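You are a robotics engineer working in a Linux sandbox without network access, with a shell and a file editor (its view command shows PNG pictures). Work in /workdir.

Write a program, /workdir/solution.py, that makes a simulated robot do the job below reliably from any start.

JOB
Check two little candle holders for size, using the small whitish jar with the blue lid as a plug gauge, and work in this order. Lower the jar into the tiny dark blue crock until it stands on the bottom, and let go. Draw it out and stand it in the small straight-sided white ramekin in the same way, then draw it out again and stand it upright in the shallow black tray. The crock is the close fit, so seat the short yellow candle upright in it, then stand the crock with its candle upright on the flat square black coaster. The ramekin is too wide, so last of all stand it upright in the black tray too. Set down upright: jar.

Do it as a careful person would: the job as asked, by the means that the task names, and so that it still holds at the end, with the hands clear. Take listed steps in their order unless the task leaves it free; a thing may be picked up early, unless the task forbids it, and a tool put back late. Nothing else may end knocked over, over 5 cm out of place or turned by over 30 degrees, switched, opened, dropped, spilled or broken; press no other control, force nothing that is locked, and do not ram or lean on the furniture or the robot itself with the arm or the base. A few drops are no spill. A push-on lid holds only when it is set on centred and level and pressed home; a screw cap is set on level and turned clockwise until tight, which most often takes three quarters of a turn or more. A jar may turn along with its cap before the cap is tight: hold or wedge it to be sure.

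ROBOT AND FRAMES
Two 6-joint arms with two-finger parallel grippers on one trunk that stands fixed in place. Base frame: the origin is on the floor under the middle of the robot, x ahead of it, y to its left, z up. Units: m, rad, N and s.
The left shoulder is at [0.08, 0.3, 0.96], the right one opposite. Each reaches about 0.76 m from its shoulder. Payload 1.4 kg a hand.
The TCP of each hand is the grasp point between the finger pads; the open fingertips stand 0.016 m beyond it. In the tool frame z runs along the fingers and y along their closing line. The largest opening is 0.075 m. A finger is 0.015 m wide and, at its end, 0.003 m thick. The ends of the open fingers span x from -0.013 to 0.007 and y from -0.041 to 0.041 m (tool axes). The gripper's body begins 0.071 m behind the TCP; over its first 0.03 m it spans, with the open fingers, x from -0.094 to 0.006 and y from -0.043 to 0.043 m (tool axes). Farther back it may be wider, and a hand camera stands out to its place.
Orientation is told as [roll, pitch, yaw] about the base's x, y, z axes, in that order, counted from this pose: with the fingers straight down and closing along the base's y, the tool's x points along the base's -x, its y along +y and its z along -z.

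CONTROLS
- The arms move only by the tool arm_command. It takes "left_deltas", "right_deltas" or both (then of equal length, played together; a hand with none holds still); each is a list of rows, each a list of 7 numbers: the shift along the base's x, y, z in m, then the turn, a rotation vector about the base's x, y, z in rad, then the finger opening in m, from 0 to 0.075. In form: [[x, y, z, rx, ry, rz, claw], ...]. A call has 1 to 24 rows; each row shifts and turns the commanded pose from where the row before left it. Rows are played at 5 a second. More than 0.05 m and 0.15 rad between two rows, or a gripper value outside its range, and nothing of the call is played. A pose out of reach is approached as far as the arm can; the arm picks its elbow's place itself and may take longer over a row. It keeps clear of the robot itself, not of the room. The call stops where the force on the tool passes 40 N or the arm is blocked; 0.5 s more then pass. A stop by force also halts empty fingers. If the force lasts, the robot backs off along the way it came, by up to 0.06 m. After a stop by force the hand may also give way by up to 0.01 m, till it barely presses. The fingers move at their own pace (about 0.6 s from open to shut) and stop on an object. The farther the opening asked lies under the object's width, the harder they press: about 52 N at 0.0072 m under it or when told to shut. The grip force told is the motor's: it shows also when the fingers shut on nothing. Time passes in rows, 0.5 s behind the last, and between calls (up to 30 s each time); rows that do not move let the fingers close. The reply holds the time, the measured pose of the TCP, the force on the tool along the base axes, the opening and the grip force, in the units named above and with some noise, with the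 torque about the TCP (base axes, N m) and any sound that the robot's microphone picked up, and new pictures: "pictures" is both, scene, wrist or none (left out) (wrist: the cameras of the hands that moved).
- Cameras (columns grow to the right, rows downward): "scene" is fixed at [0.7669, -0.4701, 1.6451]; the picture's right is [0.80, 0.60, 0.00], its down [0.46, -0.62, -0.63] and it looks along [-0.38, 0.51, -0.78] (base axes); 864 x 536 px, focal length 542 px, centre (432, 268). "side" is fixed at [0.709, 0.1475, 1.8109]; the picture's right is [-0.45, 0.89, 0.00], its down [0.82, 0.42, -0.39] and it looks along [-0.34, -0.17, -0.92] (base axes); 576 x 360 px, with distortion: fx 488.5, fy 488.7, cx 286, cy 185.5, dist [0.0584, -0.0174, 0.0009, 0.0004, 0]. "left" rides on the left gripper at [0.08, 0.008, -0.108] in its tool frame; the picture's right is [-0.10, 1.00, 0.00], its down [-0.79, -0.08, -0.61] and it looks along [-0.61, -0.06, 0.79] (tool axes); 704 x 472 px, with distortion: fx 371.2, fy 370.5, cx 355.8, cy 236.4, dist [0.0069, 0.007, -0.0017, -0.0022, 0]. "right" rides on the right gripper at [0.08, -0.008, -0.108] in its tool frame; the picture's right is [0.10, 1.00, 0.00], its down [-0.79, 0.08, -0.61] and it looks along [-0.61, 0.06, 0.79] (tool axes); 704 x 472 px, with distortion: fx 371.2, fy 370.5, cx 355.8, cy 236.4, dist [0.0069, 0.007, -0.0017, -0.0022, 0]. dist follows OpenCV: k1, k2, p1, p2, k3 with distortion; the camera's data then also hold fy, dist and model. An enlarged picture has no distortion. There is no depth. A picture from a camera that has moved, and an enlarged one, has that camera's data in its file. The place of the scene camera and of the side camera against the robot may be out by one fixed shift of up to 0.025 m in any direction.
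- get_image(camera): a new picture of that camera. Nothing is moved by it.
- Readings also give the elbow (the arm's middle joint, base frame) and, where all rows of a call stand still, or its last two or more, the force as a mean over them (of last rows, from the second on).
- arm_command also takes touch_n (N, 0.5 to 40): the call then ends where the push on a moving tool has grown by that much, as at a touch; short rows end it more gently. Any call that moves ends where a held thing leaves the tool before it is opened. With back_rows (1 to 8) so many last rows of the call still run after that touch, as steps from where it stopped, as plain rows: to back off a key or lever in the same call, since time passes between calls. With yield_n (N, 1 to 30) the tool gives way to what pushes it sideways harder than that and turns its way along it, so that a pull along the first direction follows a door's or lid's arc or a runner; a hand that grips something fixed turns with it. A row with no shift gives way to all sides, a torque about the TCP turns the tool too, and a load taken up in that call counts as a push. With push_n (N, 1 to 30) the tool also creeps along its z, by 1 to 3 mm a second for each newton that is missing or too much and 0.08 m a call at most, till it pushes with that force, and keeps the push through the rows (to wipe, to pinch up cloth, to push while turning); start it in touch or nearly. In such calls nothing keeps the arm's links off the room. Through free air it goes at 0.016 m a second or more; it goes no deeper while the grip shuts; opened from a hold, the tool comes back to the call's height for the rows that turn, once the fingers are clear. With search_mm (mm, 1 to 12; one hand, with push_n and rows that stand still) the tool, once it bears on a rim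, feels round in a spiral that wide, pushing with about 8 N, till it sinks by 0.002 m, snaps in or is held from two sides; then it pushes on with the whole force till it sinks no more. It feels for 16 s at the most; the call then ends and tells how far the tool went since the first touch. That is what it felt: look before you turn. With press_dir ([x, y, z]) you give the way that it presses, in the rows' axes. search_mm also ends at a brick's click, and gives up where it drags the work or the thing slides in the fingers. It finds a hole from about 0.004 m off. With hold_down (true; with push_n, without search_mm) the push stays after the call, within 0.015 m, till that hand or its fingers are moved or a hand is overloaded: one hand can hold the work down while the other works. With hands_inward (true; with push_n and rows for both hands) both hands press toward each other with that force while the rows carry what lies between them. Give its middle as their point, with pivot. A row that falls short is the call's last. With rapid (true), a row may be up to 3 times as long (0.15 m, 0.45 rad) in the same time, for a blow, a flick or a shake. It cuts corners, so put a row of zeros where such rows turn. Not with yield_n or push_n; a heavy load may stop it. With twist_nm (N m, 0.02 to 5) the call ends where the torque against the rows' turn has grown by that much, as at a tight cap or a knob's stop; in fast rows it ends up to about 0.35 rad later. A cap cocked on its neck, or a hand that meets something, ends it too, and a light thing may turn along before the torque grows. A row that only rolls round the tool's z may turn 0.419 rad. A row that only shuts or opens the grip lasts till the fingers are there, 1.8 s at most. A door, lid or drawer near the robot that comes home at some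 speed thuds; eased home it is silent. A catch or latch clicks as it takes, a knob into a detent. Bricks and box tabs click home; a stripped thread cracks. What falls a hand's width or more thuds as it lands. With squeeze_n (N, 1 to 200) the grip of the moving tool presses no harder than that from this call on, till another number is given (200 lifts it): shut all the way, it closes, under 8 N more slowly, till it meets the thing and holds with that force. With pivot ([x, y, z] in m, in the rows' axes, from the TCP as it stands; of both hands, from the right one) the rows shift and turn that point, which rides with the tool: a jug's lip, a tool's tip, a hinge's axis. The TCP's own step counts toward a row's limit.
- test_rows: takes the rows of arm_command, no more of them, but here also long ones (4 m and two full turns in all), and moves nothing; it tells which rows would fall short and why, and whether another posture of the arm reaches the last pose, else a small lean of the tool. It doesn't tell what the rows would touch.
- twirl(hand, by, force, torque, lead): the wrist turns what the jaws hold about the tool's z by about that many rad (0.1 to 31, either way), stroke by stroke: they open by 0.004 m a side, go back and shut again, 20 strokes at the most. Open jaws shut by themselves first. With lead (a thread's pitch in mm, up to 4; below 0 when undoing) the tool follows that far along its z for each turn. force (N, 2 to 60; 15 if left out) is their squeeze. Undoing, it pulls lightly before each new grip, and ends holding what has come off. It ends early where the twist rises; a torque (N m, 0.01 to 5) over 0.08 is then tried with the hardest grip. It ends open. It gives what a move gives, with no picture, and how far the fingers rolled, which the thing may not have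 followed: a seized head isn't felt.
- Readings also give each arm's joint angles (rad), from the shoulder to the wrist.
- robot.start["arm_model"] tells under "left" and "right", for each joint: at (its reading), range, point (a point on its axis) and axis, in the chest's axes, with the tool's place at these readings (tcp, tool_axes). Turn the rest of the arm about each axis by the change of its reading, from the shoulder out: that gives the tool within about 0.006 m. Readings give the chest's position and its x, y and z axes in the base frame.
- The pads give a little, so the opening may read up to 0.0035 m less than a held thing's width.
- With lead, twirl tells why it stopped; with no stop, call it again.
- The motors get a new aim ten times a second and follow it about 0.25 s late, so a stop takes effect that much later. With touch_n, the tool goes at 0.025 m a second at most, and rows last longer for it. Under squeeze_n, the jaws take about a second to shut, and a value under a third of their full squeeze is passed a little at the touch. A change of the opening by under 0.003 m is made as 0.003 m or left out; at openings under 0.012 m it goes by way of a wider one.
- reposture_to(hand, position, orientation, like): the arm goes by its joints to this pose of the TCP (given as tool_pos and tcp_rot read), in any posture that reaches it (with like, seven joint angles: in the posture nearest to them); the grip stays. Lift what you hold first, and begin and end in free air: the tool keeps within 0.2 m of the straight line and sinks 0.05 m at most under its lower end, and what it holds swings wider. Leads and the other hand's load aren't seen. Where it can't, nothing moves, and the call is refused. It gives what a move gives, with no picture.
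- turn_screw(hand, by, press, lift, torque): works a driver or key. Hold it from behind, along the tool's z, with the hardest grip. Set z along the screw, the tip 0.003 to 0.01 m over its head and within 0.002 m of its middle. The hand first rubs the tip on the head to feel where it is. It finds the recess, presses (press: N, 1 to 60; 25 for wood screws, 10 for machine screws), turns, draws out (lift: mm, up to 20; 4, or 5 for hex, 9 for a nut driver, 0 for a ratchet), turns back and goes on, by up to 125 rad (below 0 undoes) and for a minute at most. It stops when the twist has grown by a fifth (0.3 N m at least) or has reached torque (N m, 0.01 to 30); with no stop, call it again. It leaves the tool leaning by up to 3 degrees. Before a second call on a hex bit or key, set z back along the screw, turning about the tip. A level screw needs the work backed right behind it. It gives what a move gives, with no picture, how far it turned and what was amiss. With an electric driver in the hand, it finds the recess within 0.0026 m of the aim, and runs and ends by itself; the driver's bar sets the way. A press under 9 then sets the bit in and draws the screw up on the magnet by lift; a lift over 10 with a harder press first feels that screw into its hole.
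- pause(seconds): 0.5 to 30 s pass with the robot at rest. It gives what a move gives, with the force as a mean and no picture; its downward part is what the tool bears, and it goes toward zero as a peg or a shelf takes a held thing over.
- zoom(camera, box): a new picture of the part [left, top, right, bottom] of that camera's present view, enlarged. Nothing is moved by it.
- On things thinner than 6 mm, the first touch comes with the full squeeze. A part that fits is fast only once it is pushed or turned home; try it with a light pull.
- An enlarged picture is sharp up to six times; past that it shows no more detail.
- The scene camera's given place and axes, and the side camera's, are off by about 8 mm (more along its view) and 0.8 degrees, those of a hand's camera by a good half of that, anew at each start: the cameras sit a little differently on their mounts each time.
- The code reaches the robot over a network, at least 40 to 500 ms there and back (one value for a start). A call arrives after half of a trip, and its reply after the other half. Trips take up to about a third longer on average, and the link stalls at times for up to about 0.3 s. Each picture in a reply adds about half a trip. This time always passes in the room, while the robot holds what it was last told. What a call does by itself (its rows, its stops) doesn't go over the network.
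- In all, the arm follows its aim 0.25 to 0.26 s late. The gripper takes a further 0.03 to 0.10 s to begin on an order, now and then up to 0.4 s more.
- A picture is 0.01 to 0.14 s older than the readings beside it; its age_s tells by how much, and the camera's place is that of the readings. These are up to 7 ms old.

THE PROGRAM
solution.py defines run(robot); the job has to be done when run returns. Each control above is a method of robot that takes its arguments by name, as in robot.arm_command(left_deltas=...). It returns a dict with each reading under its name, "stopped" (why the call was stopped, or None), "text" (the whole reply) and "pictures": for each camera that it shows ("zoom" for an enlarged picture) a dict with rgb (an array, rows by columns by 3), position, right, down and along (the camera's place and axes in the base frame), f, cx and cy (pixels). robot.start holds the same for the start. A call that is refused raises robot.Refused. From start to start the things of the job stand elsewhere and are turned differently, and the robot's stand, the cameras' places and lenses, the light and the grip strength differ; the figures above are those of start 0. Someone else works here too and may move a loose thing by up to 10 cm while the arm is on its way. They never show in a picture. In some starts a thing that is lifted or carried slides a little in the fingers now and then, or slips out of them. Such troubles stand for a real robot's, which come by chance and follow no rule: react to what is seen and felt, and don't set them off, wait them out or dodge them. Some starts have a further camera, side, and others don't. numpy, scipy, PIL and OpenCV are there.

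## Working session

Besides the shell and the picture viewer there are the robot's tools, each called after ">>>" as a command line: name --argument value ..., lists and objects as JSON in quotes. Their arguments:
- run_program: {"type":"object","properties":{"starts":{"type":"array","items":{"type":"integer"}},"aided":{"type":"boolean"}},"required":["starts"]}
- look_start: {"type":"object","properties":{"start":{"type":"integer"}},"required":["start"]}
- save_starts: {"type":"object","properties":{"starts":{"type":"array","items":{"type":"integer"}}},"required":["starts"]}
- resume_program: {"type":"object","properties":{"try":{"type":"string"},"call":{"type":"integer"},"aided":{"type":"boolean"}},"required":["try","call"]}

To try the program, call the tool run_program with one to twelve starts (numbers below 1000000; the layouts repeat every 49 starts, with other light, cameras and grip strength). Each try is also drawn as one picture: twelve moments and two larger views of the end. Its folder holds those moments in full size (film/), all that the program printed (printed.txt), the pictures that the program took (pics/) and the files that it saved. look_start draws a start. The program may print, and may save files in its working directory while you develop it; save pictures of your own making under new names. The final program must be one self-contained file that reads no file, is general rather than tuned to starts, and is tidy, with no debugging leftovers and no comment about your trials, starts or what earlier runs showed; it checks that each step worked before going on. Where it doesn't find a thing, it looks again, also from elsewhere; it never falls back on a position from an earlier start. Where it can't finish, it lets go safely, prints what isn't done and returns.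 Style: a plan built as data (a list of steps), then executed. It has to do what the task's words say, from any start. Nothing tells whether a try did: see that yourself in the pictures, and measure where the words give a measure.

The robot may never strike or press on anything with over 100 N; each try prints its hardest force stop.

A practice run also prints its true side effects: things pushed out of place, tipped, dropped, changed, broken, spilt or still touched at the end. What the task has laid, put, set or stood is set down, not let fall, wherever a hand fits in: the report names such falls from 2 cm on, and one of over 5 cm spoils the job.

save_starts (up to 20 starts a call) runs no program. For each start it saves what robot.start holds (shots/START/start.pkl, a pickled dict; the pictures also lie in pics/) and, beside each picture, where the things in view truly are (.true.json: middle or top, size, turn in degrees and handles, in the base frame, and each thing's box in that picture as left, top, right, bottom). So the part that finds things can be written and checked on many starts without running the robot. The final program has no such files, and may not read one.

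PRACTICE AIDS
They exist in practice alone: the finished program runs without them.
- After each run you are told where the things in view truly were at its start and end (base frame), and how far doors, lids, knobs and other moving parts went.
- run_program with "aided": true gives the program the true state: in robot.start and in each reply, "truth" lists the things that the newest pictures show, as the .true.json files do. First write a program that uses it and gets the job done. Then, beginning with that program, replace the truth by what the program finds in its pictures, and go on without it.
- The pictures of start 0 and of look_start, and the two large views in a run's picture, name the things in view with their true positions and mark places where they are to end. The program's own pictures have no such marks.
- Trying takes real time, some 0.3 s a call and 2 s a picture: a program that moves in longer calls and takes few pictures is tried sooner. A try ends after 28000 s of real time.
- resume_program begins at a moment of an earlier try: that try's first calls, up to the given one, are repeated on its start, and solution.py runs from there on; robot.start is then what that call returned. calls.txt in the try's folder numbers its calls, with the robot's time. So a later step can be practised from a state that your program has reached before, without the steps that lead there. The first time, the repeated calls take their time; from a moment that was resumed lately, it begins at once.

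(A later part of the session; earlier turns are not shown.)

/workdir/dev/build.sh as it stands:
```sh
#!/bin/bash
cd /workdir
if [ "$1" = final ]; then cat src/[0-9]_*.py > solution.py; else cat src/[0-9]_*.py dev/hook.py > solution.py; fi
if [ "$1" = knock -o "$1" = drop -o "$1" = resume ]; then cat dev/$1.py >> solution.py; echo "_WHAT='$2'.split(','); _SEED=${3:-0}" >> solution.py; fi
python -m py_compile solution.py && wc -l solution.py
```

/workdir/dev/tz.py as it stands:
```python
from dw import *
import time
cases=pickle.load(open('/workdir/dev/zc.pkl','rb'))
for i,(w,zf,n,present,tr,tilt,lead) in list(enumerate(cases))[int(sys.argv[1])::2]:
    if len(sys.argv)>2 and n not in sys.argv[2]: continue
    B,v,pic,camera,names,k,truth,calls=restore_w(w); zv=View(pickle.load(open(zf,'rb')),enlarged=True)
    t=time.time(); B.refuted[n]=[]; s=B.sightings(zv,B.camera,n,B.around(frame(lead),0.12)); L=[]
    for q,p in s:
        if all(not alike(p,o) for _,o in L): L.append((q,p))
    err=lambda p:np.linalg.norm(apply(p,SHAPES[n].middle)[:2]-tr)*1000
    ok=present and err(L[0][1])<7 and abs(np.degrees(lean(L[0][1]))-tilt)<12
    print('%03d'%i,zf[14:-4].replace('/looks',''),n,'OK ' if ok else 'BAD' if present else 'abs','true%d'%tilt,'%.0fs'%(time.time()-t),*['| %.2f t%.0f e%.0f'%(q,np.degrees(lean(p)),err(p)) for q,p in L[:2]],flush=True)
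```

View /workdir/runs/041_start116/film.png

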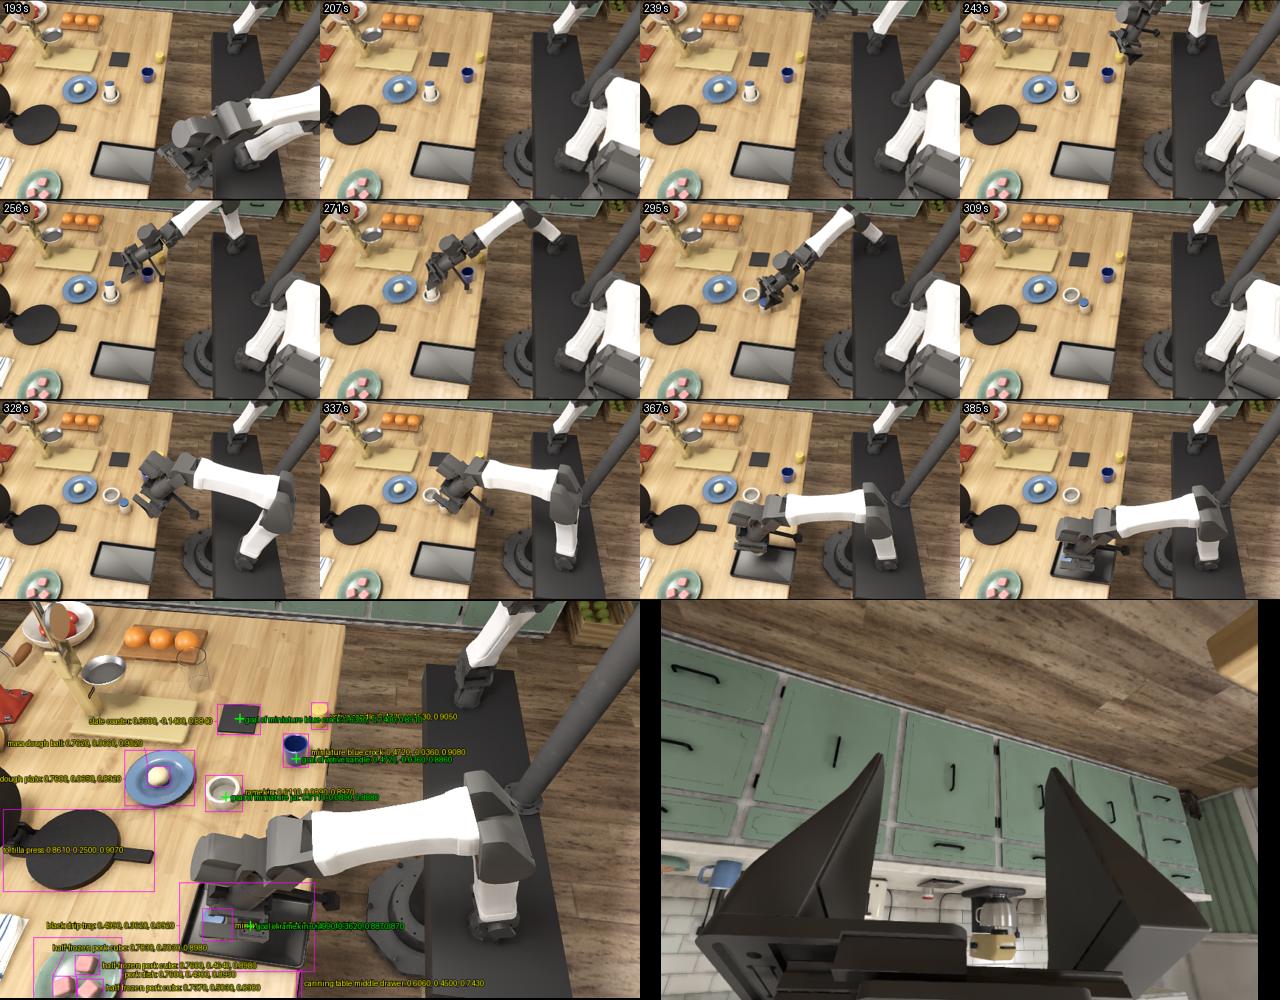

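```bash
cd /workdir; cp -r src dev/src_v11; dev/build.sh; cat dev/tz.sh; ls /tmp/*.txt dev/*.txt 2>/dev/null | head -30
```

```text
1847 solution.py
#!/bin/bash
cd /workdir; export OMP_NUM_THREADS=1
python dev/tz.py 0 $2 > /tmp/z0.txt & python dev/tz.py 1 $2 > /tmp/z1.txt; wait; sort /tmp/z0.txt /tmp/z1.txt > /tmp/$1.txt
python - <<F
import re,numpy as np
R=[l.split() for l in open('/tmp/$1.txt')]
for n in 'jar candle crock ramekin'.split():
    for k in 'OK BAD abs'.split():
        q=sorted(float(r[7]) for r in R if r[2]==n and r[3]==k)
        if q: print(n,k,len(q),q[:8] if k=='OK' else q[::-1][:8])
print('time',np.mean([float(r[5][:-1]) for r in R]))
F
/tmp/a.txt
/tmp/a0.txt
/tmp/a1.txt
/tmp/b.txt
/tmp/b0.txt
/tmp/b1.txt
/tmp/base.txt
/tmp/p0.txt
/tmp/p1.txt
/tmp/tp0.txt
/tmp/tp1.txt
/tmp/v1.txt
/tmp/v2.txt
/tmp/v3.txt
/tmp/z0.txt
/tmp/z1.txt
dev/o0.txt
dev/o1.txt
```

>>> run_program --starts '[123]' --aided true

```text
start 123: the program ran to its end; ended at 475 s after 335 calls; force stops 0; side effects: none; picture: runs/042_start123/film.png
truly, at the start (base frame, m): miniature jar middle [0.573, -0.017, 0.917], turned -57.0 degrees; blue pot top [0.737, -0.077, 0.886], turned 5.0 degrees; ramekin top [0.669, 0.09, 0.888], turned -110.0 degrees; black drip tray middle [0.626, 0.375, 0.892], turned -100.0 degrees; votive candle middle [0.478, -0.014, 0.905], turned 17.0 degrees; miniature blue crock middle [0.737, -0.077, 0.908], turned 5.0 degrees; slate coaster middle [0.538, -0.164, 0.884], turned 23.0 degrees; ramekin middle [0.669, 0.09, 0.897], turned -110.0 degrees; canning table middle drawer middle [0.656, 0.45, 0.743], slid to 0.0 (shut 0.0, open 0.36); canning table right drawer middle [0.656, -0.143, 0.743], slid to 0.0 (shut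 0.0, open 0.36); juice glass middle [0.81, -0.25, 0.925], turned -90.0 degrees; half-frozen pork cube middle [0.787, 0.503, 0.898], turned 150.0 degrees; half-frozen pork cube middle [0.81, 0.464, 0.898], turned -90.0 degrees
truly, at the end (base frame, m): miniature jar middle [0.63, 0.31, 0.921], turned -27.0 degrees; blue pot top [0.543, -0.163, 0.894], turned -16.0 degrees; ramekin top [0.652, 0.421, 0.892], turned -81.0 degrees; black drip tray middle [0.626, 0.375, 0.892], turned -100.0 degrees; votive candle middle [0.543, -0.164, 0.919], turned -6.0 degrees; miniature blue crock middle [0.543, -0.163, 0.916], turned -16.0 degrees; slate coaster middle [0.538, -0.164, 0.884], turned 23.0 degrees; ramekin middle [0.652, 0.421, 0.901], turned -81.0 degrees
truly, parts that move: canning table middle drawer slides from 0 (shut) to 360 (open) mm: 0 at the start, 0 to 0 on the way, 0 at the end; canning table right drawer slides from 0 (shut) to 360 (open) mm: 0 at the start, 0 to 0 on the way, 0 at the end; citrus press lever turns from 0 (shut) to 85 (open) degrees: 0 at the start, 0 to 0 on the way, 0 at the end; tortilla press lever turns from 0 (shut) to 100 (open) degrees: -0 at the start, -0 to -0 on the way, -0 at the end
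```

```bash
cd /workdir; (dev/tz.sh v11 > /tmp/v11_sum.txt 2>&1 &) ; sleep 1; echo started
```

```text
started
```

>>> run_program --starts '[124,125,126,127,128,129,130,131,132,133,134,135]' --aided true

```text
start 124: the program ran to its end; ended at 976 s after 499 calls; force stops 0; side effects: none; picture: runs/043_start124/film.png
truly, at the start (base frame, m): miniature jar middle [0.533, 0.136, 0.917], turned -10.0 degrees; blue pot top [0.663, -0.072, 0.886], turned -113.0 degrees; ramekin top [0.631, 0.079, 0.888], turned 170.0 degrees; black drip tray middle [0.578, 0.249, 0.892], turned -2.0 degrees; votive candle middle [0.535, -0.004, 0.905], turned -90.0 degrees; miniature blue crock middle [0.663, -0.072, 0.908], turned -113.0 degrees; slate coaster middle [0.533, -0.099, 0.884], turned 171.0 degrees; ramekin middle [0.631, 0.079, 0.897], turned 170.0 degrees; canning table middle drawer middle [0.656, 0.45, 0.743], slid to 0.0 (shut 0.0, open 0.36); canning table right drawer middle [0.656, -0.143, 0.743], slid to 0.0 (shut 0.0, open 0.36); juice glass middle [0.81, -0.25, 0.925], turned -90.0 degrees; half-frozen pork cube middle [0.787, 0.503, 0.898], turned 150.0 degrees; half-frozen pork cube middle [0.81, 0.464, 0.898], turned -90.0 degrees
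truly, at the end (base frame, m): miniature jar middle [0.651, 0.259, 0.921], turned -7.0 degrees; blue pot top [0.534, -0.099, 0.894], turned -74.0 degrees; ramekin top [0.535, 0.252, 0.892], turned 180.0 degrees; black drip tray middle [0.578, 0.249, 0.892], turned -2.0 degrees; votive candle middle [0.536, -0.098, 0.919], turned -56.0 degrees; miniature blue crock middle [0.534, -0.099, 0.916], turned -74.0 degrees; slate coaster middle [0.532, -0.099, 0.884], turned 170.0 degrees; ramekin middle [0.535, 0.252, 0.901], turned 180.0 degrees
truly, parts that move: canning table middle drawer slides from 0 (shut) to 360 (open) mm: 0 at the start, 0 to 0 on the way, 0 at the end; canning table right drawer slides from 0 (shut) to 360 (open) mm: 0 at the start, 0 to 0 on the way, 0 at the end; citrus press lever turns from 0 (shut) to 85 (open) degrees: 0 at the start, 0 to 0 on the way, 0 at the end; tortilla press lever turns from 0 (shut) to 100 (open) degrees: -0 at the start, -0 to -0 on the way, -0 at the end
Setback: the crock has slipped out of the fingers.
Setback: the crock is not where it should be.
Setback: the crock is not where it should be.
Setback: the crock is not where it should be.
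Setback: the ramekin has slipped out of the fingers.

start 125: the program ran to its end; ended at 425 s after 287 calls; force stops 0; side effects: none; picture: runs/043_start125/film.png
truly, at the start (base frame, m): miniature jar middle [0.531, 0.102, 0.917], turned 150.0 degrees; blue pot top [0.598, -0.001, 0.886], turned -134.0 degrees; ramekin top [0.653, 0.098, 0.888], turned -13.0 degrees; black drip tray middle [0.6, 0.346, 0.892], turned 20.0 degrees; votive candle middle [0.478, -0.043, 0.905], turned -11.0 degrees; miniature blue crock middle [0.598, -0.001, 0.908], turned -134.0 degrees; slate coaster middle [0.66, -0.156, 0.884], turned 180.0 degrees; ramekin middle [0.653, 0.098, 0.897], turned -13.0 degrees; canning table middle drawer middle [0.656, 0.45, 0.743], slid to 0.0 (shut 0.0, open 0.36); canning table right drawer middle [0.656, -0.143, 0.743], slid to 0.0 (shut 0.0, open 0.36); juice glass middle [0.81, -0.25, 0.925], turned -90.0 degrees; half-frozen pork cube middle [0.787, 0.503, 0.898], turned 150.0 degrees; half-frozen pork cube middle [0.81, 0.464, 0.898], turned -90.0 degrees
truly, at the end (base frame, m): miniature jar middle [0.642, 0.375, 0.921], turned 151.0 degrees; blue pot top [0.667, -0.155, 0.894], turned -153.0 degrees; ramekin top [0.565, 0.331, 0.892], turned 0.0 degrees; black drip tray middle [0.6, 0.346, 0.892], turned 20.0 degrees; votive candle middle [0.668, -0.156, 0.919], turned -20.0 degrees; miniature blue crock middle [0.667, -0.155, 0.916], turned -153.0 degrees; slate coaster middle [0.66, -0.156, 0.884], turned 180.0 degrees; ramekin middle [0.565, 0.331, 0.901], turned 0.0 degrees
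truly, parts that move: canning table middle drawer slides from 0 (shut) to 360 (open) mm: 0 at the start, 0 to 0 on the way, 0 at the end; canning table right drawer slides from 0 (shut) to 360 (open) mm: 0 at the start, 0 to 0 on the way, 0 at the end; tortilla press lever turns from 0 (shut) to 100 (open) degrees: -0 at the start, -0 to -0 on the way, -0 at the end; citrus press lever turns from 0 (shut) to 85 (open) degrees: 0 at the start, 0 to 0 on the way, 0 at the end
Setback: the ramekin has been moved.

start 126: the program ran to its end; ended at 429 s after 282 calls; force stops 0; side effects: none; picture: runs/043_start126/film.png
truly, at the start (base frame, m): miniature jar middle [0.491, 0.172, 0.917], turned 21.0 degrees; blue pot top [0.607, -0.004, 0.886], turned -135.0 degrees; ramekin top [0.477, 0.075, 0.888], turned -172.0 degrees; black drip tray middle [0.542, 0.331, 0.892], turned -95.0 degrees; votive candle middle [0.484, -0.18, 0.905], turned 27.0 degrees; miniature blue crock middle [0.607, -0.004, 0.908], turned -135.0 degrees; slate coaster middle [0.633, -0.167, 0.884], turned 17.0 degrees; ramekin middle [0.477, 0.075, 0.897], turned -172.0 degrees; canning table middle drawer middle [0.606, 0.45, 0.743], slid to 0.0 (shut 0.0, open 0.36); canning table right drawer middle [0.606, -0.143, 0.743], slid to 0.0 (shut 0.0, open 0.36)
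truly, at the end (base frame, m): miniature jar middle [0.565, 0.396, 0.921], turned 53.0 degrees; blue pot top [0.64, -0.165, 0.894], turned -153.0 degrees; ramekin top [0.528, 0.289, 0.892], turned -146.0 degrees; black drip tray middle [0.542, 0.331, 0.892], turned -95.0 degrees; votive candle middle [0.641, -0.164, 0.919], turned 16.0 degrees; miniature blue crock middle [0.64, -0.165, 0.916], turned -153.0 degrees; slate coaster middle [0.633, -0.167, 0.884], turned 17.0 degrees; ramekin middle [0.528, 0.289, 0.901], turned -146.0 degrees
truly, parts that move: canning table middle drawer slides from 0 (shut) to 360 (open) mm: 0 at the start, 0 to 0 on the way, 0 at the end; canning table right drawer slides from 0 (shut) to 360 (open) mm: 0 at the start, 0 to 0 on the way, 0 at the end; citrus press lever turns from 0 (shut) to 85 (open) degrees: 0 at the start, 0 to 0 on the way, 0 at the end
Setback: the jar has been moved.

start 127: the program ran to its end; ended at 1262 s after 479 calls; force stops 0; side effects: none; picture: runs/043_start127/film.png
truly, at the start (base frame, m): miniature jar middle [0.576, 0.178, 0.917], turned -64.0 degrees; blue pot top [0.655, 0.039, 0.886], turned -52.0 degrees; ramekin top [0.671, 0.174, 0.888], turned -50.0 degrees; black drip tray middle [0.573, 0.453, 0.892], turned 69.0 degrees; votive candle middle [0.499, -0.118, 0.905], turned 176.0 degrees; miniature blue crock middle [0.655, 0.039, 0.908], turned -52.0 degrees; slate coaster middle [0.631, -0.141, 0.884], turned 129.0 degrees; ramekin middle [0.671, 0.174, 0.897], turned -50.0 degrees; canning table middle drawer middle [0.656, 0.5, 0.743], slid to 0.0 (shut 0.0, open 0.36); canning table right drawer middle [0.656, -0.093, 0.743], slid to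 0.0 (shut 0.0, open 0.36); juice glass middle [0.81, -0.2, 0.925], turned -90.0 degrees
truly, at the end (base frame, m): miniature jar middle [0.564, 0.389, 0.921], turned -114.0 degrees; blue pot top [0.63, -0.143, 0.894], turned -58.0 degrees; ramekin top [0.583, 0.502, 0.892], turned -32.0 degrees; black drip tray middle [0.573, 0.453, 0.892], turned 69.0 degrees; votive candle middle [0.631, -0.144, 0.919], turned 165.0 degrees; miniature blue crock middle [0.63, -0.143, 0.916], turned -58.0 degrees; slate coaster middle [0.631, -0.141, 0.884], turned 129.0 degrees; ramekin middle [0.583, 0.502, 0.901], turned -32.0 degrees
truly, parts that move: canning table middle drawer slides from 0 (shut) to 360 (open) mm: 0 at the start, 0 to 0 on the way, 0 at the end; canning table right drawer slides from 0 (shut) to 360 (open) mm: 0 at the start, 0 to 0 on the way, 0 at the end; tortilla press lever turns from 0 (shut) to 100 (open) degrees: -0 at the start, -0 to -0 on the way, -0 at the end; citrus press lever turns from 0 (shut) to 85 (open) degrees: 0 at the start, 0 to 0 on the way, 0 at the end
Setback: the jar has slipped out of the fingers.
Setback: no hand can move the jar.
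Setback: no hand can move the jar.
Setback: no hand can move the jar.
Setback: no hand can move the jar.
Setback: no hand can move the jar.
Setback: no hand can move the jar.
Setback: no hand can move the jar.
Setback: no hand can move the jar.

start 128: the program ran to its end; ended at 376 s after 244 calls; force stops 0; side effects: none; picture: runs/043_start128/film.png
truly, at the start (base frame, m): miniature jar middle [0.444, -0.08, 0.917], turned -29.0 degrees; blue pot top [0.605, -0.096, 0.886], turned 51.0 degrees; ramekin top [0.528, 0.08, 0.888], turned 34.0 degrees; black drip tray middle [0.496, 0.325, 0.892], turned -60.0 degrees; votive candle middle [0.455, -0.205, 0.905], turned 18.0 degrees; miniature blue crock middle [0.605, -0.096, 0.908], turned 51.0 degrees; slate coaster middle [0.66, -0.301, 0.884], turned 0.0 degrees; ramekin middle [0.528, 0.08, 0.897], turned 34.0 degrees; canning table right drawer middle [0.606, -0.193, 0.743], slid to 0.0 (shut 0.0, open 0.36); canning table middle drawer middle [0.606, 0.4, 0.743], slid to 0.0 (shut 0.0, open 0.36)
truly, at the end (base frame, m): miniature jar middle [0.533, 0.291, 0.921], turned 10.0 degrees; blue pot top [0.668, -0.301, 0.894], turned 30.0 degrees; ramekin top [0.476, 0.364, 0.892], turned 64.0 degrees; black drip tray middle [0.496, 0.325, 0.892], turned -60.0 degrees; votive candle middle [0.667, -0.299, 0.919], turned 6.0 degrees; miniature blue crock middle [0.668, -0.301, 0.916], turned 30.0 degrees; slate coaster middle [0.66, -0.301, 0.884], turned 0.0 degrees; ramekin middle [0.476, 0.364, 0.901], turned 64.0 degrees
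truly, parts that move: canning table right drawer slides from 0 (shut) to 360 (open) mm: 0 at the start, 0 to 0 on the way, 0 at the end; canning table middle drawer slides from 0 (shut) to 360 (open) mm: 0 at the start, 0 to 0 on the way, 0 at the end; citrus press lever turns from 0 (shut) to 85 (open) degrees: 0 at the start, 0 to 0 on the way, 0 at the end

start 129: the program ran to its end; ended at 409 s after 288 calls; force stops 0; side effects: none; picture: runs/043_start129/film.png
truly, at the start (base frame, m): miniature jar middle [0.45, 0.026, 0.917], turned -50.0 degrees; blue pot top [0.6, 0.087, 0.886], turned 150.0 degrees; ramekin top [0.652, 0.245, 0.888], turned 153.0 degrees; black drip tray middle [0.459, 0.331, 0.892], turned 83.0 degrees; votive candle middle [0.422, -0.139, 0.905], turned 109.0 degrees; miniature blue crock middle [0.6, 0.087, 0.908], turned 150.0 degrees; slate coaster middle [0.658, -0.095, 0.884], turned -38.0 degrees; ramekin middle [0.652, 0.245, 0.897], turned 153.0 degrees; canning table right drawer middle [0.606, -0.143, 0.743], slid to 0.0 (shut 0.0, open 0.36); canning table middle drawer middle [0.606, 0.45, 0.743], slid to 0.0 (shut 0.0, open 0.36)
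truly, at the end (base frame, m): miniature jar middle [0.483, 0.377, 0.921], turned -10.0 degrees; blue pot top [0.662, -0.093, 0.894], turned 131.0 degrees; ramekin top [0.447, 0.288, 0.892], turned 155.0 degrees; black drip tray middle [0.459, 0.331, 0.892], turned 83.0 degrees; votive candle middle [0.662, -0.094, 0.919], turned 117.0 degrees; miniature blue crock middle [0.662, -0.093, 0.916], turned 131.0 degrees; slate coaster middle [0.658, -0.095, 0.884], turned -38.0 degrees; ramekin middle [0.447, 0.288, 0.901], turned 155.0 degrees
truly, parts that move: canning table right drawer slides from 0 (shut) to 360 (open) mm: 0 at the start, 0 to 0 on the way, 0 at the end; canning table middle drawer slides from 0 (shut) to 360 (open) mm: 0 at the start, 0 to 0 on the way, 0 at the end; tortilla press lever turns from 0 (shut) to 100 (open) degrees: -0 at the start, -0 to -0 on the way, -0 at the end; citrus press lever turns from 0 (shut) to 85 (open) degrees: 0 at the start, 0 to 0 on the way, 0 at the end
Setback: the jar has slipped out of the fingers.

start 130: the program ran to its end; ended at 316 s after 256 calls; force stops 0; side effects: none; picture: runs/043_start130/film.png
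truly, at the start (base frame, m): miniature jar middle [0.36, 0.5, 0.917], turned 27.0 degrees; blue pot top [0.531, 0.363, 0.886], turned 54.0 degrees; ramekin top [0.455, 0.456, 0.888], turned -131.0 degrees; black drip tray middle [0.18, 0.598, 0.892], turned 135.0 degrees; votive candle middle [0.478, 0.214, 0.905], turned -140.0 degrees; miniature blue crock middle [0.531, 0.363, 0.908], turned 54.0 degrees; slate coaster middle [0.596, 0.18, 0.884], turned 10.0 degrees; ramekin middle [0.455, 0.456, 0.897], turned -131.0 degrees; half-frozen pork cube middle [0.28, 0.865, 0.898], turned -45.0 degrees; half-frozen pork cube middle [0.237, 0.877, 0.898], turned -165.0 degrees; pork dish middle [0.262, 0.884, 0.895], turned -45.0 degrees; masa dough ball middle [0.563, 0.586, 0.902]; dough plate middle [0.562, 0.583, 0.892], turned -45.0 degrees; half-frozen pork cube middle [0.268, 0.909, 0.898], turned 75.0 degrees
truly, at the end (base frame, m): miniature jar middle [0.124, 0.639, 0.921], turned 76.0 degrees; blue pot top [0.598, 0.18, 0.894], turned 35.0 degrees; ramekin top [0.222, 0.576, 0.892], turned -92.0 degrees; black drip tray middle [0.18, 0.598, 0.892], turned 135.0 degrees; votive candle middle [0.598, 0.179, 0.919], turned -139.0 degrees; miniature blue crock middle [0.598, 0.18, 0.916], turned 35.0 degrees; slate coaster middle [0.596, 0.18, 0.884], turned 10.0 degrees; ramekin middle [0.222, 0.576, 0.901], turned -92.0 degrees; masa dough ball middle [0.563, 0.586, 0.902]; dough plate middle [0.562, 0.583, 0.892], turned -45.0 degrees
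truly, parts that move: canning table right drawer slides from 0 (shut) to 360 (open) mm: 0 at the start, 0 to 0 on the way, 0 at the end; citrus press lever turns from 0 (shut) to 85 (open) degrees: 0 at the start, 0 to 0 on the way, 0 at the end; canning table middle drawer slides from 0 (shut) to 360 (open) mm: 0 at the start, 0 to 0 on the way, 0 at the end

start 131: the program ran to its end; ended at 424 s after 273 calls; force stops 0; side effects: none; picture: runs/043_start131/film.png
truly, at the start (base frame, m): miniature jar middle [0.398, 0.179, 0.917], turned 64.0 degrees; blue pot top [0.627, -0.074, 0.886], turned -30.0 degrees; ramekin top [0.531, 0.086, 0.888], turned 83.0 degrees; black drip tray middle [0.463, 0.396, 0.892], turned 0.0 degrees; votive candle middle [0.478, -0.035, 0.905], turned 23.0 degrees; miniature blue crock middle [0.627, -0.074, 0.908], turned -30.0 degrees; slate coaster middle [0.588, -0.211, 0.884], turned -82.0 degrees; ramekin middle [0.531, 0.086, 0.897], turned 83.0 degrees; canning table middle drawer middle [0.556, 0.45, 0.743], slid to 0.0 (shut 0.0, open 0.36); canning table right drawer middle [0.556, -0.143, 0.743], slid to 0.0 (shut 0.0, open 0.36); juice glass middle [0.71, -0.25, 0.925], turned -90.0 degrees; half-frozen pork cube middle [0.687, 0.503, 0.898], turned 150.0 degrees; half-frozen pork cube middle [0.71, 0.464, 0.898], turned -90.0 degrees; pork dish middle [0.71, 0.49, 0.895], turned -90.0 degrees
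truly, at the end (base frame, m): miniature jar middle [0.531, 0.384, 0.921], turned 70.0 degrees; blue pot top [0.594, -0.211, 0.894], turned -40.0 degrees; ramekin top [0.422, 0.397, 0.892], turned 123.0 degrees; black drip tray middle [0.463, 0.396, 0.892], turned 0.0 degrees; votive candle middle [0.595, -0.211, 0.919], turned 1.0 degrees; miniature blue crock middle [0.594, -0.211, 0.916], turned -40.0 degrees; slate coaster middle [0.588, -0.211, 0.884], turned -83.0 degrees; ramekin middle [0.422, 0.397, 0.901], turned 123.0 degrees
truly, parts that move: canning table middle drawer slides from 0 (shut) to 360 (open) mm: 0 at the start, 0 to 0 on the way, 0 at the end; canning table right drawer slides from 0 (shut) to 360 (open) mm: 0 at the start, 0 to 0 on the way, 0 at the end; citrus press lever turns from 0 (shut) to 85 (open) degrees: 0 at the start, 0 to 0 on the way, 0 at the end; tortilla press lever turns from 0 (shut) to 100 (open) degrees: -0 at the start, -0 to -0 on the way, -0 at the end

start 132: the program ran to its end; ended at 433 s after 294 calls; force stops 0; side effects: none; picture: runs/043_start132/film.png
truly, at the start (base frame, m): miniature jar middle [0.628, -0.035, 0.917], turned 176.0 degrees; blue pot top [0.743, -0.069, 0.886], turned 71.0 degrees; ramekin top [0.634, 0.078, 0.888], turned 39.0 degrees; black drip tray middle [0.583, 0.35, 0.892], turned 176.0 degrees; votive candle middle [0.501, 0.008, 0.905], turned -42.0 degrees; miniature blue crock middle [0.743, -0.069, 0.908], turned 71.0 degrees; slate coaster middle [0.576, -0.187, 0.884], turned 145.0 degrees; ramekin middle [0.634, 0.078, 0.897], turned 39.0 degrees; canning table middle drawer middle [0.656, 0.45, 0.743], slid to 0.0 (shut 0.0,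 open 0.36); canning table right drawer middle [0.656, -0.143, 0.743], slid to 0.0 (shut 0.0, open 0.36); juice glass middle [0.81, -0.25, 0.925], turned -90.0 degrees; half-frozen pork cube middle [0.81, 0.464, 0.898], turned -90.0 degrees
truly, at the end (base frame, m): miniature jar middle [0.636, 0.36, 0.921], turned -143.0 degrees; blue pot top [0.581, -0.185, 0.894], turned 61.0 degrees; ramekin top [0.545, 0.356, 0.892], turned 70.0 degrees; black drip tray middle [0.583, 0.35, 0.892], turned 176.0 degrees; votive candle middle [0.58, -0.185, 0.919], turned -60.0 degrees; miniature blue crock middle [0.581, -0.185, 0.916], turned 61.0 degrees; slate coaster middle [0.576, -0.187, 0.884], turned 145.0 degrees; ramekin middle [0.545, 0.356, 0.901], turned 70.0 degrees
truly, parts that move: canning table middle drawer slides from 0 (shut) to 360 (open) mm: 0 at the start, 0 to 0 on the way, 0 at the end; canning table right drawer slides from 0 (shut) to 360 (open) mm: 0 at the start, 0 to 0 on the way, 0 at the end; citrus press lever turns from 0 (shut) to 85 (open) degrees: 0 at the start, 0 to 0 on the way, 0 at the end

start 133: the program ran to its end; ended at 388 s after 285 calls; force stops 0; side effects: none; picture: runs/043_start133/film.png
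truly, at the start (base frame, m): miniature jar middle [0.498, 0.051, 0.917], turned 23.0 degrees; blue pot top [0.623, 0.065, 0.886], turned -125.0 degrees; ramekin top [0.665, 0.157, 0.888], turned 170.0 degrees; black drip tray middle [0.602, 0.353, 0.892], turned 25.0 degrees; votive candle middle [0.493, -0.128, 0.905], turned 28.0 degrees; miniature blue crock middle [0.623, 0.065, 0.908], turned -125.0 degrees; slate coaster middle [0.532, -0.234, 0.884], turned -89.0 degrees; ramekin middle [0.665, 0.157, 0.897], turned 170.0 degrees; canning table middle drawer middle [0.656, 0.45, 0.743], slid to 0.0 (shut 0.0, open 0.36); canning table right drawer middle [0.656, -0.143, 0.743], slid to 0.0 (shut 0.0, open 0.36); juice glass middle [0.81, -0.25, 0.925], turned -90.0 degrees; half-frozen pork cube middle [0.787, 0.503, 0.898], turned 150.0 degrees; half-frozen pork cube middle [0.81, 0.464, 0.898], turned -90.0 degrees
truly, at the end (base frame, m): miniature jar middle [0.659, 0.394, 0.921], turned 63.0 degrees; blue pot top [0.535, -0.234, 0.894], turned -144.0 degrees; ramekin top [0.568, 0.334, 0.892], turned -179.0 degrees; black drip tray middle [0.602, 0.353, 0.892], turned 25.0 degrees; votive candle middle [0.535, -0.233, 0.919], turned 38.0 degrees; miniature blue crock middle [0.535, -0.234, 0.916], turned -144.0 degrees; slate coaster middle [0.532, -0.234, 0.884], turned -89.0 degrees; ramekin middle [0.568, 0.334, 0.901], turned -179.0 degrees
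truly, parts that move: canning table middle drawer slides from 0 (shut) to 360 (open) mm: 0 at the start, 0 to 0 on the way, 0 at the end; canning table right drawer slides from 0 (shut) to 360 (open) mm: 0 at the start, 0 to 0 on the way, 0 at the end; tortilla press lever turns from 0 (shut) to 100 (open) degrees: -0 at the start, -0 to -0 on the way, -0 at the end

start 134: the program ran to its end; ended at 385 s after 271 calls; force stops 0; side effects: none; picture: runs/043_start134/film.png
truly, at the start (base frame, m): miniature jar middle [0.461, -0.001, 0.917], turned 175.0 degrees; ramekin top [0.619, 0.107, 0.888], turned 172.0 degrees; black drip tray middle [0.519, 0.366, 0.892], turned -111.0 degrees; votive candle middle [0.456, -0.132, 0.905], turned 46.0 degrees; miniature blue crock middle [0.591, -0.073, 0.908], turned -84.0 degrees; slate coaster middle [0.611, -0.277, 0.884], turned -159.0 degrees; ramekin middle [0.619, 0.107, 0.897], turned 172.0 degrees; canning table middle drawer middle [0.606, 0.45, 0.743], slid to 0.0 (shut 0.0, open 0.36); canning table right drawer middle [0.606, -0.143, 0.743], slid to 0.0 (shut 0.0, open 0.36)
truly, at the end (base frame, m): miniature jar middle [0.554, 0.407, 0.921], turned -134.0 degrees; blue pot top [0.617, -0.277, 0.894], turned -104.0 degrees; ramekin top [0.523, 0.318, 0.892], turned -167.0 degrees; black drip tray middle [0.519, 0.366, 0.892], turned -111.0 degrees; votive candle middle [0.617, -0.279, 0.919], turned 26.0 degrees; miniature blue crock middle [0.617, -0.277, 0.916], turned -104.0 degrees; slate coaster middle [0.611, -0.277, 0.884], turned -159.0 degrees; ramekin middle [0.523, 0.318, 0.901], turned -167.0 degrees
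truly, parts that move: canning table middle drawer slides from 0 (shut) to 360 (open) mm: 0 at the start, 0 to 0 on the way, 0 at the end; canning table right drawer slides from 0 (shut) to 360 (open) mm: 0 at the start, 0 to 0 on the way, 0 at the end; citrus press lever turns from 0 (shut) to 85 (open) degrees: 0 at the start, 0 to 0 on the way, 0 at the end; tortilla press lever turns from 0 (shut) to 100 (open) degrees: -0 at the start, -0 to -0 on the way, -0 at the end

start 135: the program ran to its end; ended at 491 s after 275 calls; force stops 0; side effects: none; picture: runs/043_start135/film.png
truly, at the start (base frame, m): miniature jar middle [0.455, -0.014, 0.917], turned 68.0 degrees; blue pot top [0.583, -0.031, 0.886], turned 99.0 degrees; ramekin top [0.545, 0.115, 0.888], turned 79.0 degrees; black drip tray middle [0.474, 0.277, 0.892], turned 18.0 degrees; votive candle middle [0.37, -0.103, 0.905], turned 129.0 degrees; miniature blue crock middle [0.583, -0.031, 0.908], turned 99.0 degrees; slate coaster middle [0.562, -0.227, 0.884], turned 79.0 degrees; ramekin middle [0.545, 0.115, 0.897], turned 79.0 degrees; canning table middle drawer middle [0.556, 0.45, 0.743], slid to 0.0 (shut 0.0, open 0.36); canning table right drawer middle [0.556, -0.143, 0.743], slid to 0.0 (shut 0.0, open 0.36); juice glass middle [0.71, -0.25, 0.925], turned -90.0 degrees; half-frozen pork cube middle [0.71, 0.464, 0.898], turned -90.0 degrees; pork dish middle [0.71, 0.49, 0.895], turned -90.0 degrees
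truly, at the end (base frame, m): miniature jar middle [0.523, 0.302, 0.921], turned 108.0 degrees; blue pot top [0.563, -0.228, 0.894], turned 80.0 degrees; ramekin top [0.434, 0.263, 0.892], turned 89.0 degrees; black drip tray middle [0.474, 0.277, 0.892], turned 18.0 degrees; votive candle middle [0.564, -0.228, 0.919], turned 113.0 degrees; miniature blue crock middle [0.563, -0.228, 0.916], turned 80.0 degrees; slate coaster middle [0.562, -0.227, 0.884], turned 79.0 degrees; ramekin middle [0.434, 0.263, 0.901], turned 89.0 degrees
truly, parts that move: canning table middle drawer slides from 0 (shut) to 360 (open) mm: 0 at the start, 0 to 0 on the way, 0 at the end; canning table right drawer slides from 0 (shut) to 360 (open) mm: 0 at the start, 0 to 0 on the way, 0 at the end; citrus press lever turns from 0 (shut) to 85 (open) degrees: 0 at the start, 0 to 0 on the way, 0 at the end
Setback: the candle has been moved.
```

```bash
cd /workdir; cat /tmp/v11_sum.txt; grep -v '^  c' runs/043_start127/dbg.txt | cut -c1-200 | sed -n 1,200p | grep -v '^L' | head -90
```

```text
jar OK 84 [0.51, 0.52, 0.61, 0.62, 0.69, 0.74, 0.77, 0.8]
jar BAD 10 [0.5, 0.44, 0.4, 0.38, 0.36, 0.36, 0.35, 0.33]
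jar abs 8 [0.89, 0.39, 0.37, 0.34, 0.31, 0.14, 0.07, 0.02]
candle OK 39 [0.34, 0.43, 0.7, 0.71, 0.82, 0.87, 0.88, 0.88]
candle BAD 8 [0.27, 0.23, 0.14, 0.13, 0.09, 0.07, 0.06, 0.05]
candle abs 10 [0.89, 0.16, 0.12, 0.11, 0.09, 0.06, 0.02, 0.0]
crock OK 19 [0.5, 0.51, 0.52, 0.55, 0.84, 0.85, 0.86, 0.87]
crock abs 19 [0.43, 0.38, 0.27, 0.27, 0.26, 0.21, 0.2, 0.18]
ramekin OK 2 [0.99, 0.99]
ramekin abs 2 [0.73, 0.0]
time 8.149253731343284
W1 c0 unseen [] moved [] maperr ram[10 3] cro[10 2] can[10 1] jar[10 3] tra[9 5] coa[11 -0]
W2 c3 unseen [] moved [] maperr ram[10 3] cro[10 2] can[10 1] jar[10 3] tra[9 5] coa[10 -0]
MOVE left jar > crock [0 0 0] tilt 60 effort 3.3 
W3 c7 unseen ['candle'] moved [] maperr ram[13 -2] cro[13 -5] can[11 -7] jar[12 -3] tra[11 1] coa[13 -9]
MOVE left jar > crock [0 0 0] tilt 60 effort 2.6 
W4 c10 unseen [] moved [] maperr ram[12 -3] cro[13 -5] can[12 -6] jar[12 -3] tra[11 -3] coa[13 -6]
  TEXT time_s: 86.4 | left_tool_pos: [0.6167, 0.1239, 1.0146] | left_tcp_rot: [-0.094, -1.089, -0.108] | left_ft_force: [5.7, -1.4, 2.8] | left_moment: [0.04, 0.07, -0.08] | left_opening: 0.0064 | lef
SETBACK c32 the jar has slipped out of the fingers
HUNT c38 jar 0.93 [596 187 901] [0.09 1.00 -0.01] true [584 189 901] 90
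W5 c38 unseen [] moved ['jar[-42 32]'] maperr ram[8 -4] cro[15 -5] can[12 -6] tra[11 -3] coa[13 -4] jar[12 -2] jar axis[0.09 1.00 -0.01] truetilt 90
MOVE left jar > None [525 175 880] tilt -50 effort 64.7 
W6 c41 unseen [] moved [] maperr ram[8 -4] cro[15 -5] can[12 -6] tra[11 -3] coa[13 -4] jar[12 -2] jar axis[0.09 1.00 -0.01] truetilt 90
MOVE left ramekin > None [500 75 880] tilt 45 effort 1.8 
W7 c47 unseen ['crock'] moved [] maperr ram[10 -4] cro[13 -4] can[11 -5] tra[11 -3] coa[13 -5] jar[11 -3] jar axis[0.10 1.00 -0.01] truetilt 90
W8 c69 unseen ['candle'] moved [] maperr cro[12 -3] can[11 -5] tra[11 -3] coa[13 -5] jar[11 -3] jar axis[0.09 1.00 0.00] truetilt 90
MOVE left jar > None [525 175 880] tilt -50 effort 65.3 
SETBACK c87 no hand can move the jar
HUNT c91 jar 0.94 [596 187 901] [0.09 1.00 -0.01] true [584 189 901] 90
W9 c91 unseen [] moved ['jar[1 2]'] maperr cro[12 -4] can[12 -4] tra[11 -3] coa[12 -4] jar[12 -2] ram[11 -4] jar axis[0.09 1.00 -0.01] truetilt 90
MOVE left jar > None [600 150 880] tilt 60 effort 65.4 
SETBACK c91 no hand can move the jar
HUNT c93 jar 0.94 [596 187 901] [0.09 1.00 -0.01] true [584 189 901] 90
W10 c93 unseen [] moved ['jar[-0 0]'] maperr cro[12 -4] can[12 -4] tra[11 -3] coa[12 -4] jar[12 -2] ram[11 -4] jar axis[0.09 1.00 -0.01] truetilt 90
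MOVE left jar > None [600 150 880] tilt 60 effort 66.4 
W11 c96 unseen ['candle', 'ramekin'] moved [] maperr cro[12 -4] can[12 -4] tra[11 -3] coa[12 -4] jar[12 -2] ram[11 -4] jar axis[0.09 1.00 -0.01] truetilt 90
MOVE left jar > None [500 275 880] tilt -50 effort 66.9 
W12 c101 unseen [] moved [] maperr cro[13 -4] can[12 -4] tra[11 -3] coa[12 -4] jar[12 -3] ram[10 -3] jar axis[0.11 0.99 -0.02] truetilt 90
MOVE left jar > None [525 175 880] tilt -50 effort 66.4 
SETBACK c102 no hand can move the jar
HUNT c106 jar 0.94 [596 187 901] [0.09 1.00 -0.01] true [584 189 901] 90
W13 c106 unseen [] moved ['jar[1 1]'] maperr cro[13 -4] can[11 -4] tra[11 -3] coa[12 -4] jar[12 -2] ram[10 -3] jar axis[0.09 1.00 -0.01] truetilt 90
MOVE left jar > None [600 150 880] tilt 60 effort 65.7 
SETBACK c106 no hand can move the jar
HUNT c108 jar 0.94 [596 187 901] [0.09 1.00 -0.01] true [584 189 901] 90
W14 c108 unseen [] moved ['jar[-0 -0]'] maperr cro[13 -4] can[11 -4] tra[11 -3] coa[12 -4] jar[12 -2] ram[10 -3] jar axis[0.09 1.00 -0.01] truetilt 90
MOVE left jar > None [525 175 880] tilt -50 effort 67.1 
SETBACK c108 no hand can move the jar
HUNT c110 jar 0.94 [596 187 901] [0.09 1.00 -0.01] true [584 189 901] 90
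W15 c110 unseen [] moved ['jar[0 0]'] maperr cro[13 -4] can[11 -4] tra[11 -3] coa[12 -4] jar[12 -2] ram[10 -3] jar axis[0.09 1.00 -0.01] truetilt 90
MOVE left jar > None [525 175 880] tilt -50 effort 68.8 
W16 c113 unseen ['ramekin'] moved [] maperr cro[13 -4] can[11 -4] tra[11 -3] coa[12 -4] jar[12 -2] ram[10 -3] jar axis[0.09 1.00 -0.01] truetilt 90
MOVE left jar > None [600 150 880] tilt 60 effort 66.3 
W17 c118 unseen [] moved [] maperr cro[12 -4] can[11 -4] tra[11 -3] coa[12 -4] jar[11 -3] ram[10 -3] jar axis[0.10 1.00 -0.00] truetilt 90
MOVE left jar > None [525 175 880] tilt -50 effort 66.8 
SETBACK c119 no hand can move the jar
HUNT c123 jar 0.94 [596 187 901] [0.09 1.00 -0.01] true [584 189 901] 90
W18 c123 unseen [] moved ['jar[0 0]'] maperr cro[13 -3] can[12 -3] tra[11 -3] coa[11 -5] jar[12 -2] ram[10 -3] jar axis[0.09 1.00 -0.01] truetilt 90
MOVE left jar > None [600 150 880] tilt 60 effort 67.4 
SETBACK c123 no hand can move the jar
HUNT c125 jar 0.94 [596 187 901] [0.09 1.00 -0.01] true [584 189 901] 90
W19 c125 unseen [] moved ['jar[-0 0]'] maperr cro[13 -3] can[12 -3] tra[11 -3] coa[11 -5] jar[12 -2] ram[10 -3] jar axis[0.09 1.00 -0.01] truetilt 90
MOVE left jar > None [525 175 880] tilt -50 effort 69.3 
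SETBACK c125 no hand can move the jar
HUNT c127 jar 0.93 [596 187 901] [0.09 1.00 -0.01] true [584 189 901] 90
W20 c127 unseen [] moved ['jar[0 0]'] maperr cro[13 -3] can[12 -3] tra[11 -3] coa[11 -5] jar[12 -2] ram[10 -3] jar axis[0.09 1.00 -0.01] truetilt 90
MOVE left jar > None [600 150 880] tilt 60 effort 65.4 
W21 c130 unseen [] moved [] maperr cro[13 -3] can[12 -3] tra[11 -3] coa[11 -5] jar[12 -2] ram[10 -3] jar axis[0.09 1.00 -0.01] truetilt 90
MOVE left jar > None [500 250 880] tilt 70 effort 31.7 LYING
W22 c136 unseen [] moved [] maperr cro[12 -3] can[12 -4] tra[11 -3] coa[11 -4] jar[12 -3] ram[11 -3] jar axis[0.08 1.00 0.01] truetilt 90
MOVE left jar > None [500 250 880] tilt 70 effort 26.8 LYING
HUNT c145 jar 0.42 [596 187 901] [0.06 1.00 -0.00] true [584 189 901] 90
W23 c145 unseen ['jar'] moved [] maperr cro[13 -3] can[11 -3] tra[11 -4] coa[10 -5] jar[11 -2] ram[11 -3] jar axis[0.08 1.00 -0.00] truetilt 90
W24 c170 unseen ['ramekin'] moved [] maperr cro[13 -3] can[11 -3] tra[11 -3] coa[10 -5] ram[11 -3]
MOVE left jar > None [500 275 880] tilt -40 effort 6.4 
W25 c191 unseen ['candle', 'ramekin'] moved [] maperr cro[13 -3] can[11 -3] tra[11 -3] coa[10 -5] ram[11 -3] jar[12 -3] jar axis[-0.51 -0.86 0.00] truetilt 90
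W26 c212 unseen ['ramekin'] moved [] maperr cro[13 -3] can[11 -3] tra[11 -3] coa[10 -5] ram[11 -3]
HUNT c231 jar 0.90 [501 271 918] [-0.01 0.01 1.00] true [490 273 917] 0
W27 c231 unseen [] moved ['jar[-0 -0]'] maperr cro[13 -3] can[11 -3] tra[11 -3] coa[10 -5] ram[11 -3] jar[12 -2] jar axis[0.00 0.00 1.00] truetilt 0
MOVE left jar > crock [0 0 0] tilt 65 effort 4.1 
W28 c234 unseen [] moved [] maperr cro[13 -3] can[11 -3] tra[11 -3] coa[10 -5] ram[11 -3] jar[12 -2] jar axis[0.00 0.00 1.00] truetilt 0
W29 c254 unseen ['crock', 'ramekin'] moved [] maperr cro[12 -4] can[11 -2] tra[13 -1] coa[11 -4] ram[11 -4]
MOVE left jar > ramekin [0 0 0] tilt 65 effort 3.5 
W30 c282 unseen ['coaster', 'jar'] moved [] maperr cro[9 -1] can[11 -2] tra[13 -1] coa[11 -3] ram[11 -4] jar[11 -2]
W31 c307 unseen ['ramekin'] moved [] maperr cro[9 -2] can[11 -2] tra[13 -1] coa[10 -4] ram[11 -4]
MOVE left jar > tray [-65 -12 0] tilt 30 effort 0.1 
W32 c326 unseen ['candle', 'jar'] moved [] maperr cro[8 -2] can[11 -2] tra[13 -1] coa[12 -4] ram[11 -3] jar[9 -2]
W33 c352 unseen [] moved [] maperr cro[9 -2] can[10 -3] tra[13 -1] coa[11 -4] ram[10 -3]
MOVE left candle > crock [0 0 0] tilt 60 effort 3.8 
W34 c367 unseen [] moved [] maperr cro[9 -2] can[10 -3] tra[12 -2] coa[11 -4] ram[10 -3] jar[12 -2]
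W35 c383 unseen ['coaster'] moved [] maperr cro[9 -3] tra[12 -2] coa[13 -2] ram[10 -3] jar[12 -2]
MOVE right crock > coaster [0 0 0] tilt 60 effort 3.6 
W36 c407 unseen ['coaster'] moved [] maperr cro[10 -1] tra[12 -2] coa[11 -2] ram[10 -3] jar[12 -2] can[8 0]
W37 c422 unseen [] moved [] maperr tra[12 -2] coa[11 -2] ram[10 -3] jar[12 -2]
MOVE left ramekin > tray [45 12 0] tilt 35 effort 0.2 
W38 c447 unseen [] moved [] maperr tra[12 -2] coa[11 -2] ram[10 -3] jar[12 -2] cro[11 -2] can[10 -1]
W39 c461 unseen ['jar'] moved [] maperr tra[12 -2] coa[10 -1] jar[12 -2] cro[12 -2] can[9 -1]
W40 c478 unseen [] moved [] maperr tra[11 0] coa[10 -1] jar[12 -2] cro[12 -2] can[9 -1] ram[10 -0]
FINAL jar/tra[-63 -15 29] t0 ram/tra[49 8 9] t0 can/cro[1 0 3] t0 cro/coa[-1 2 32] t0
```

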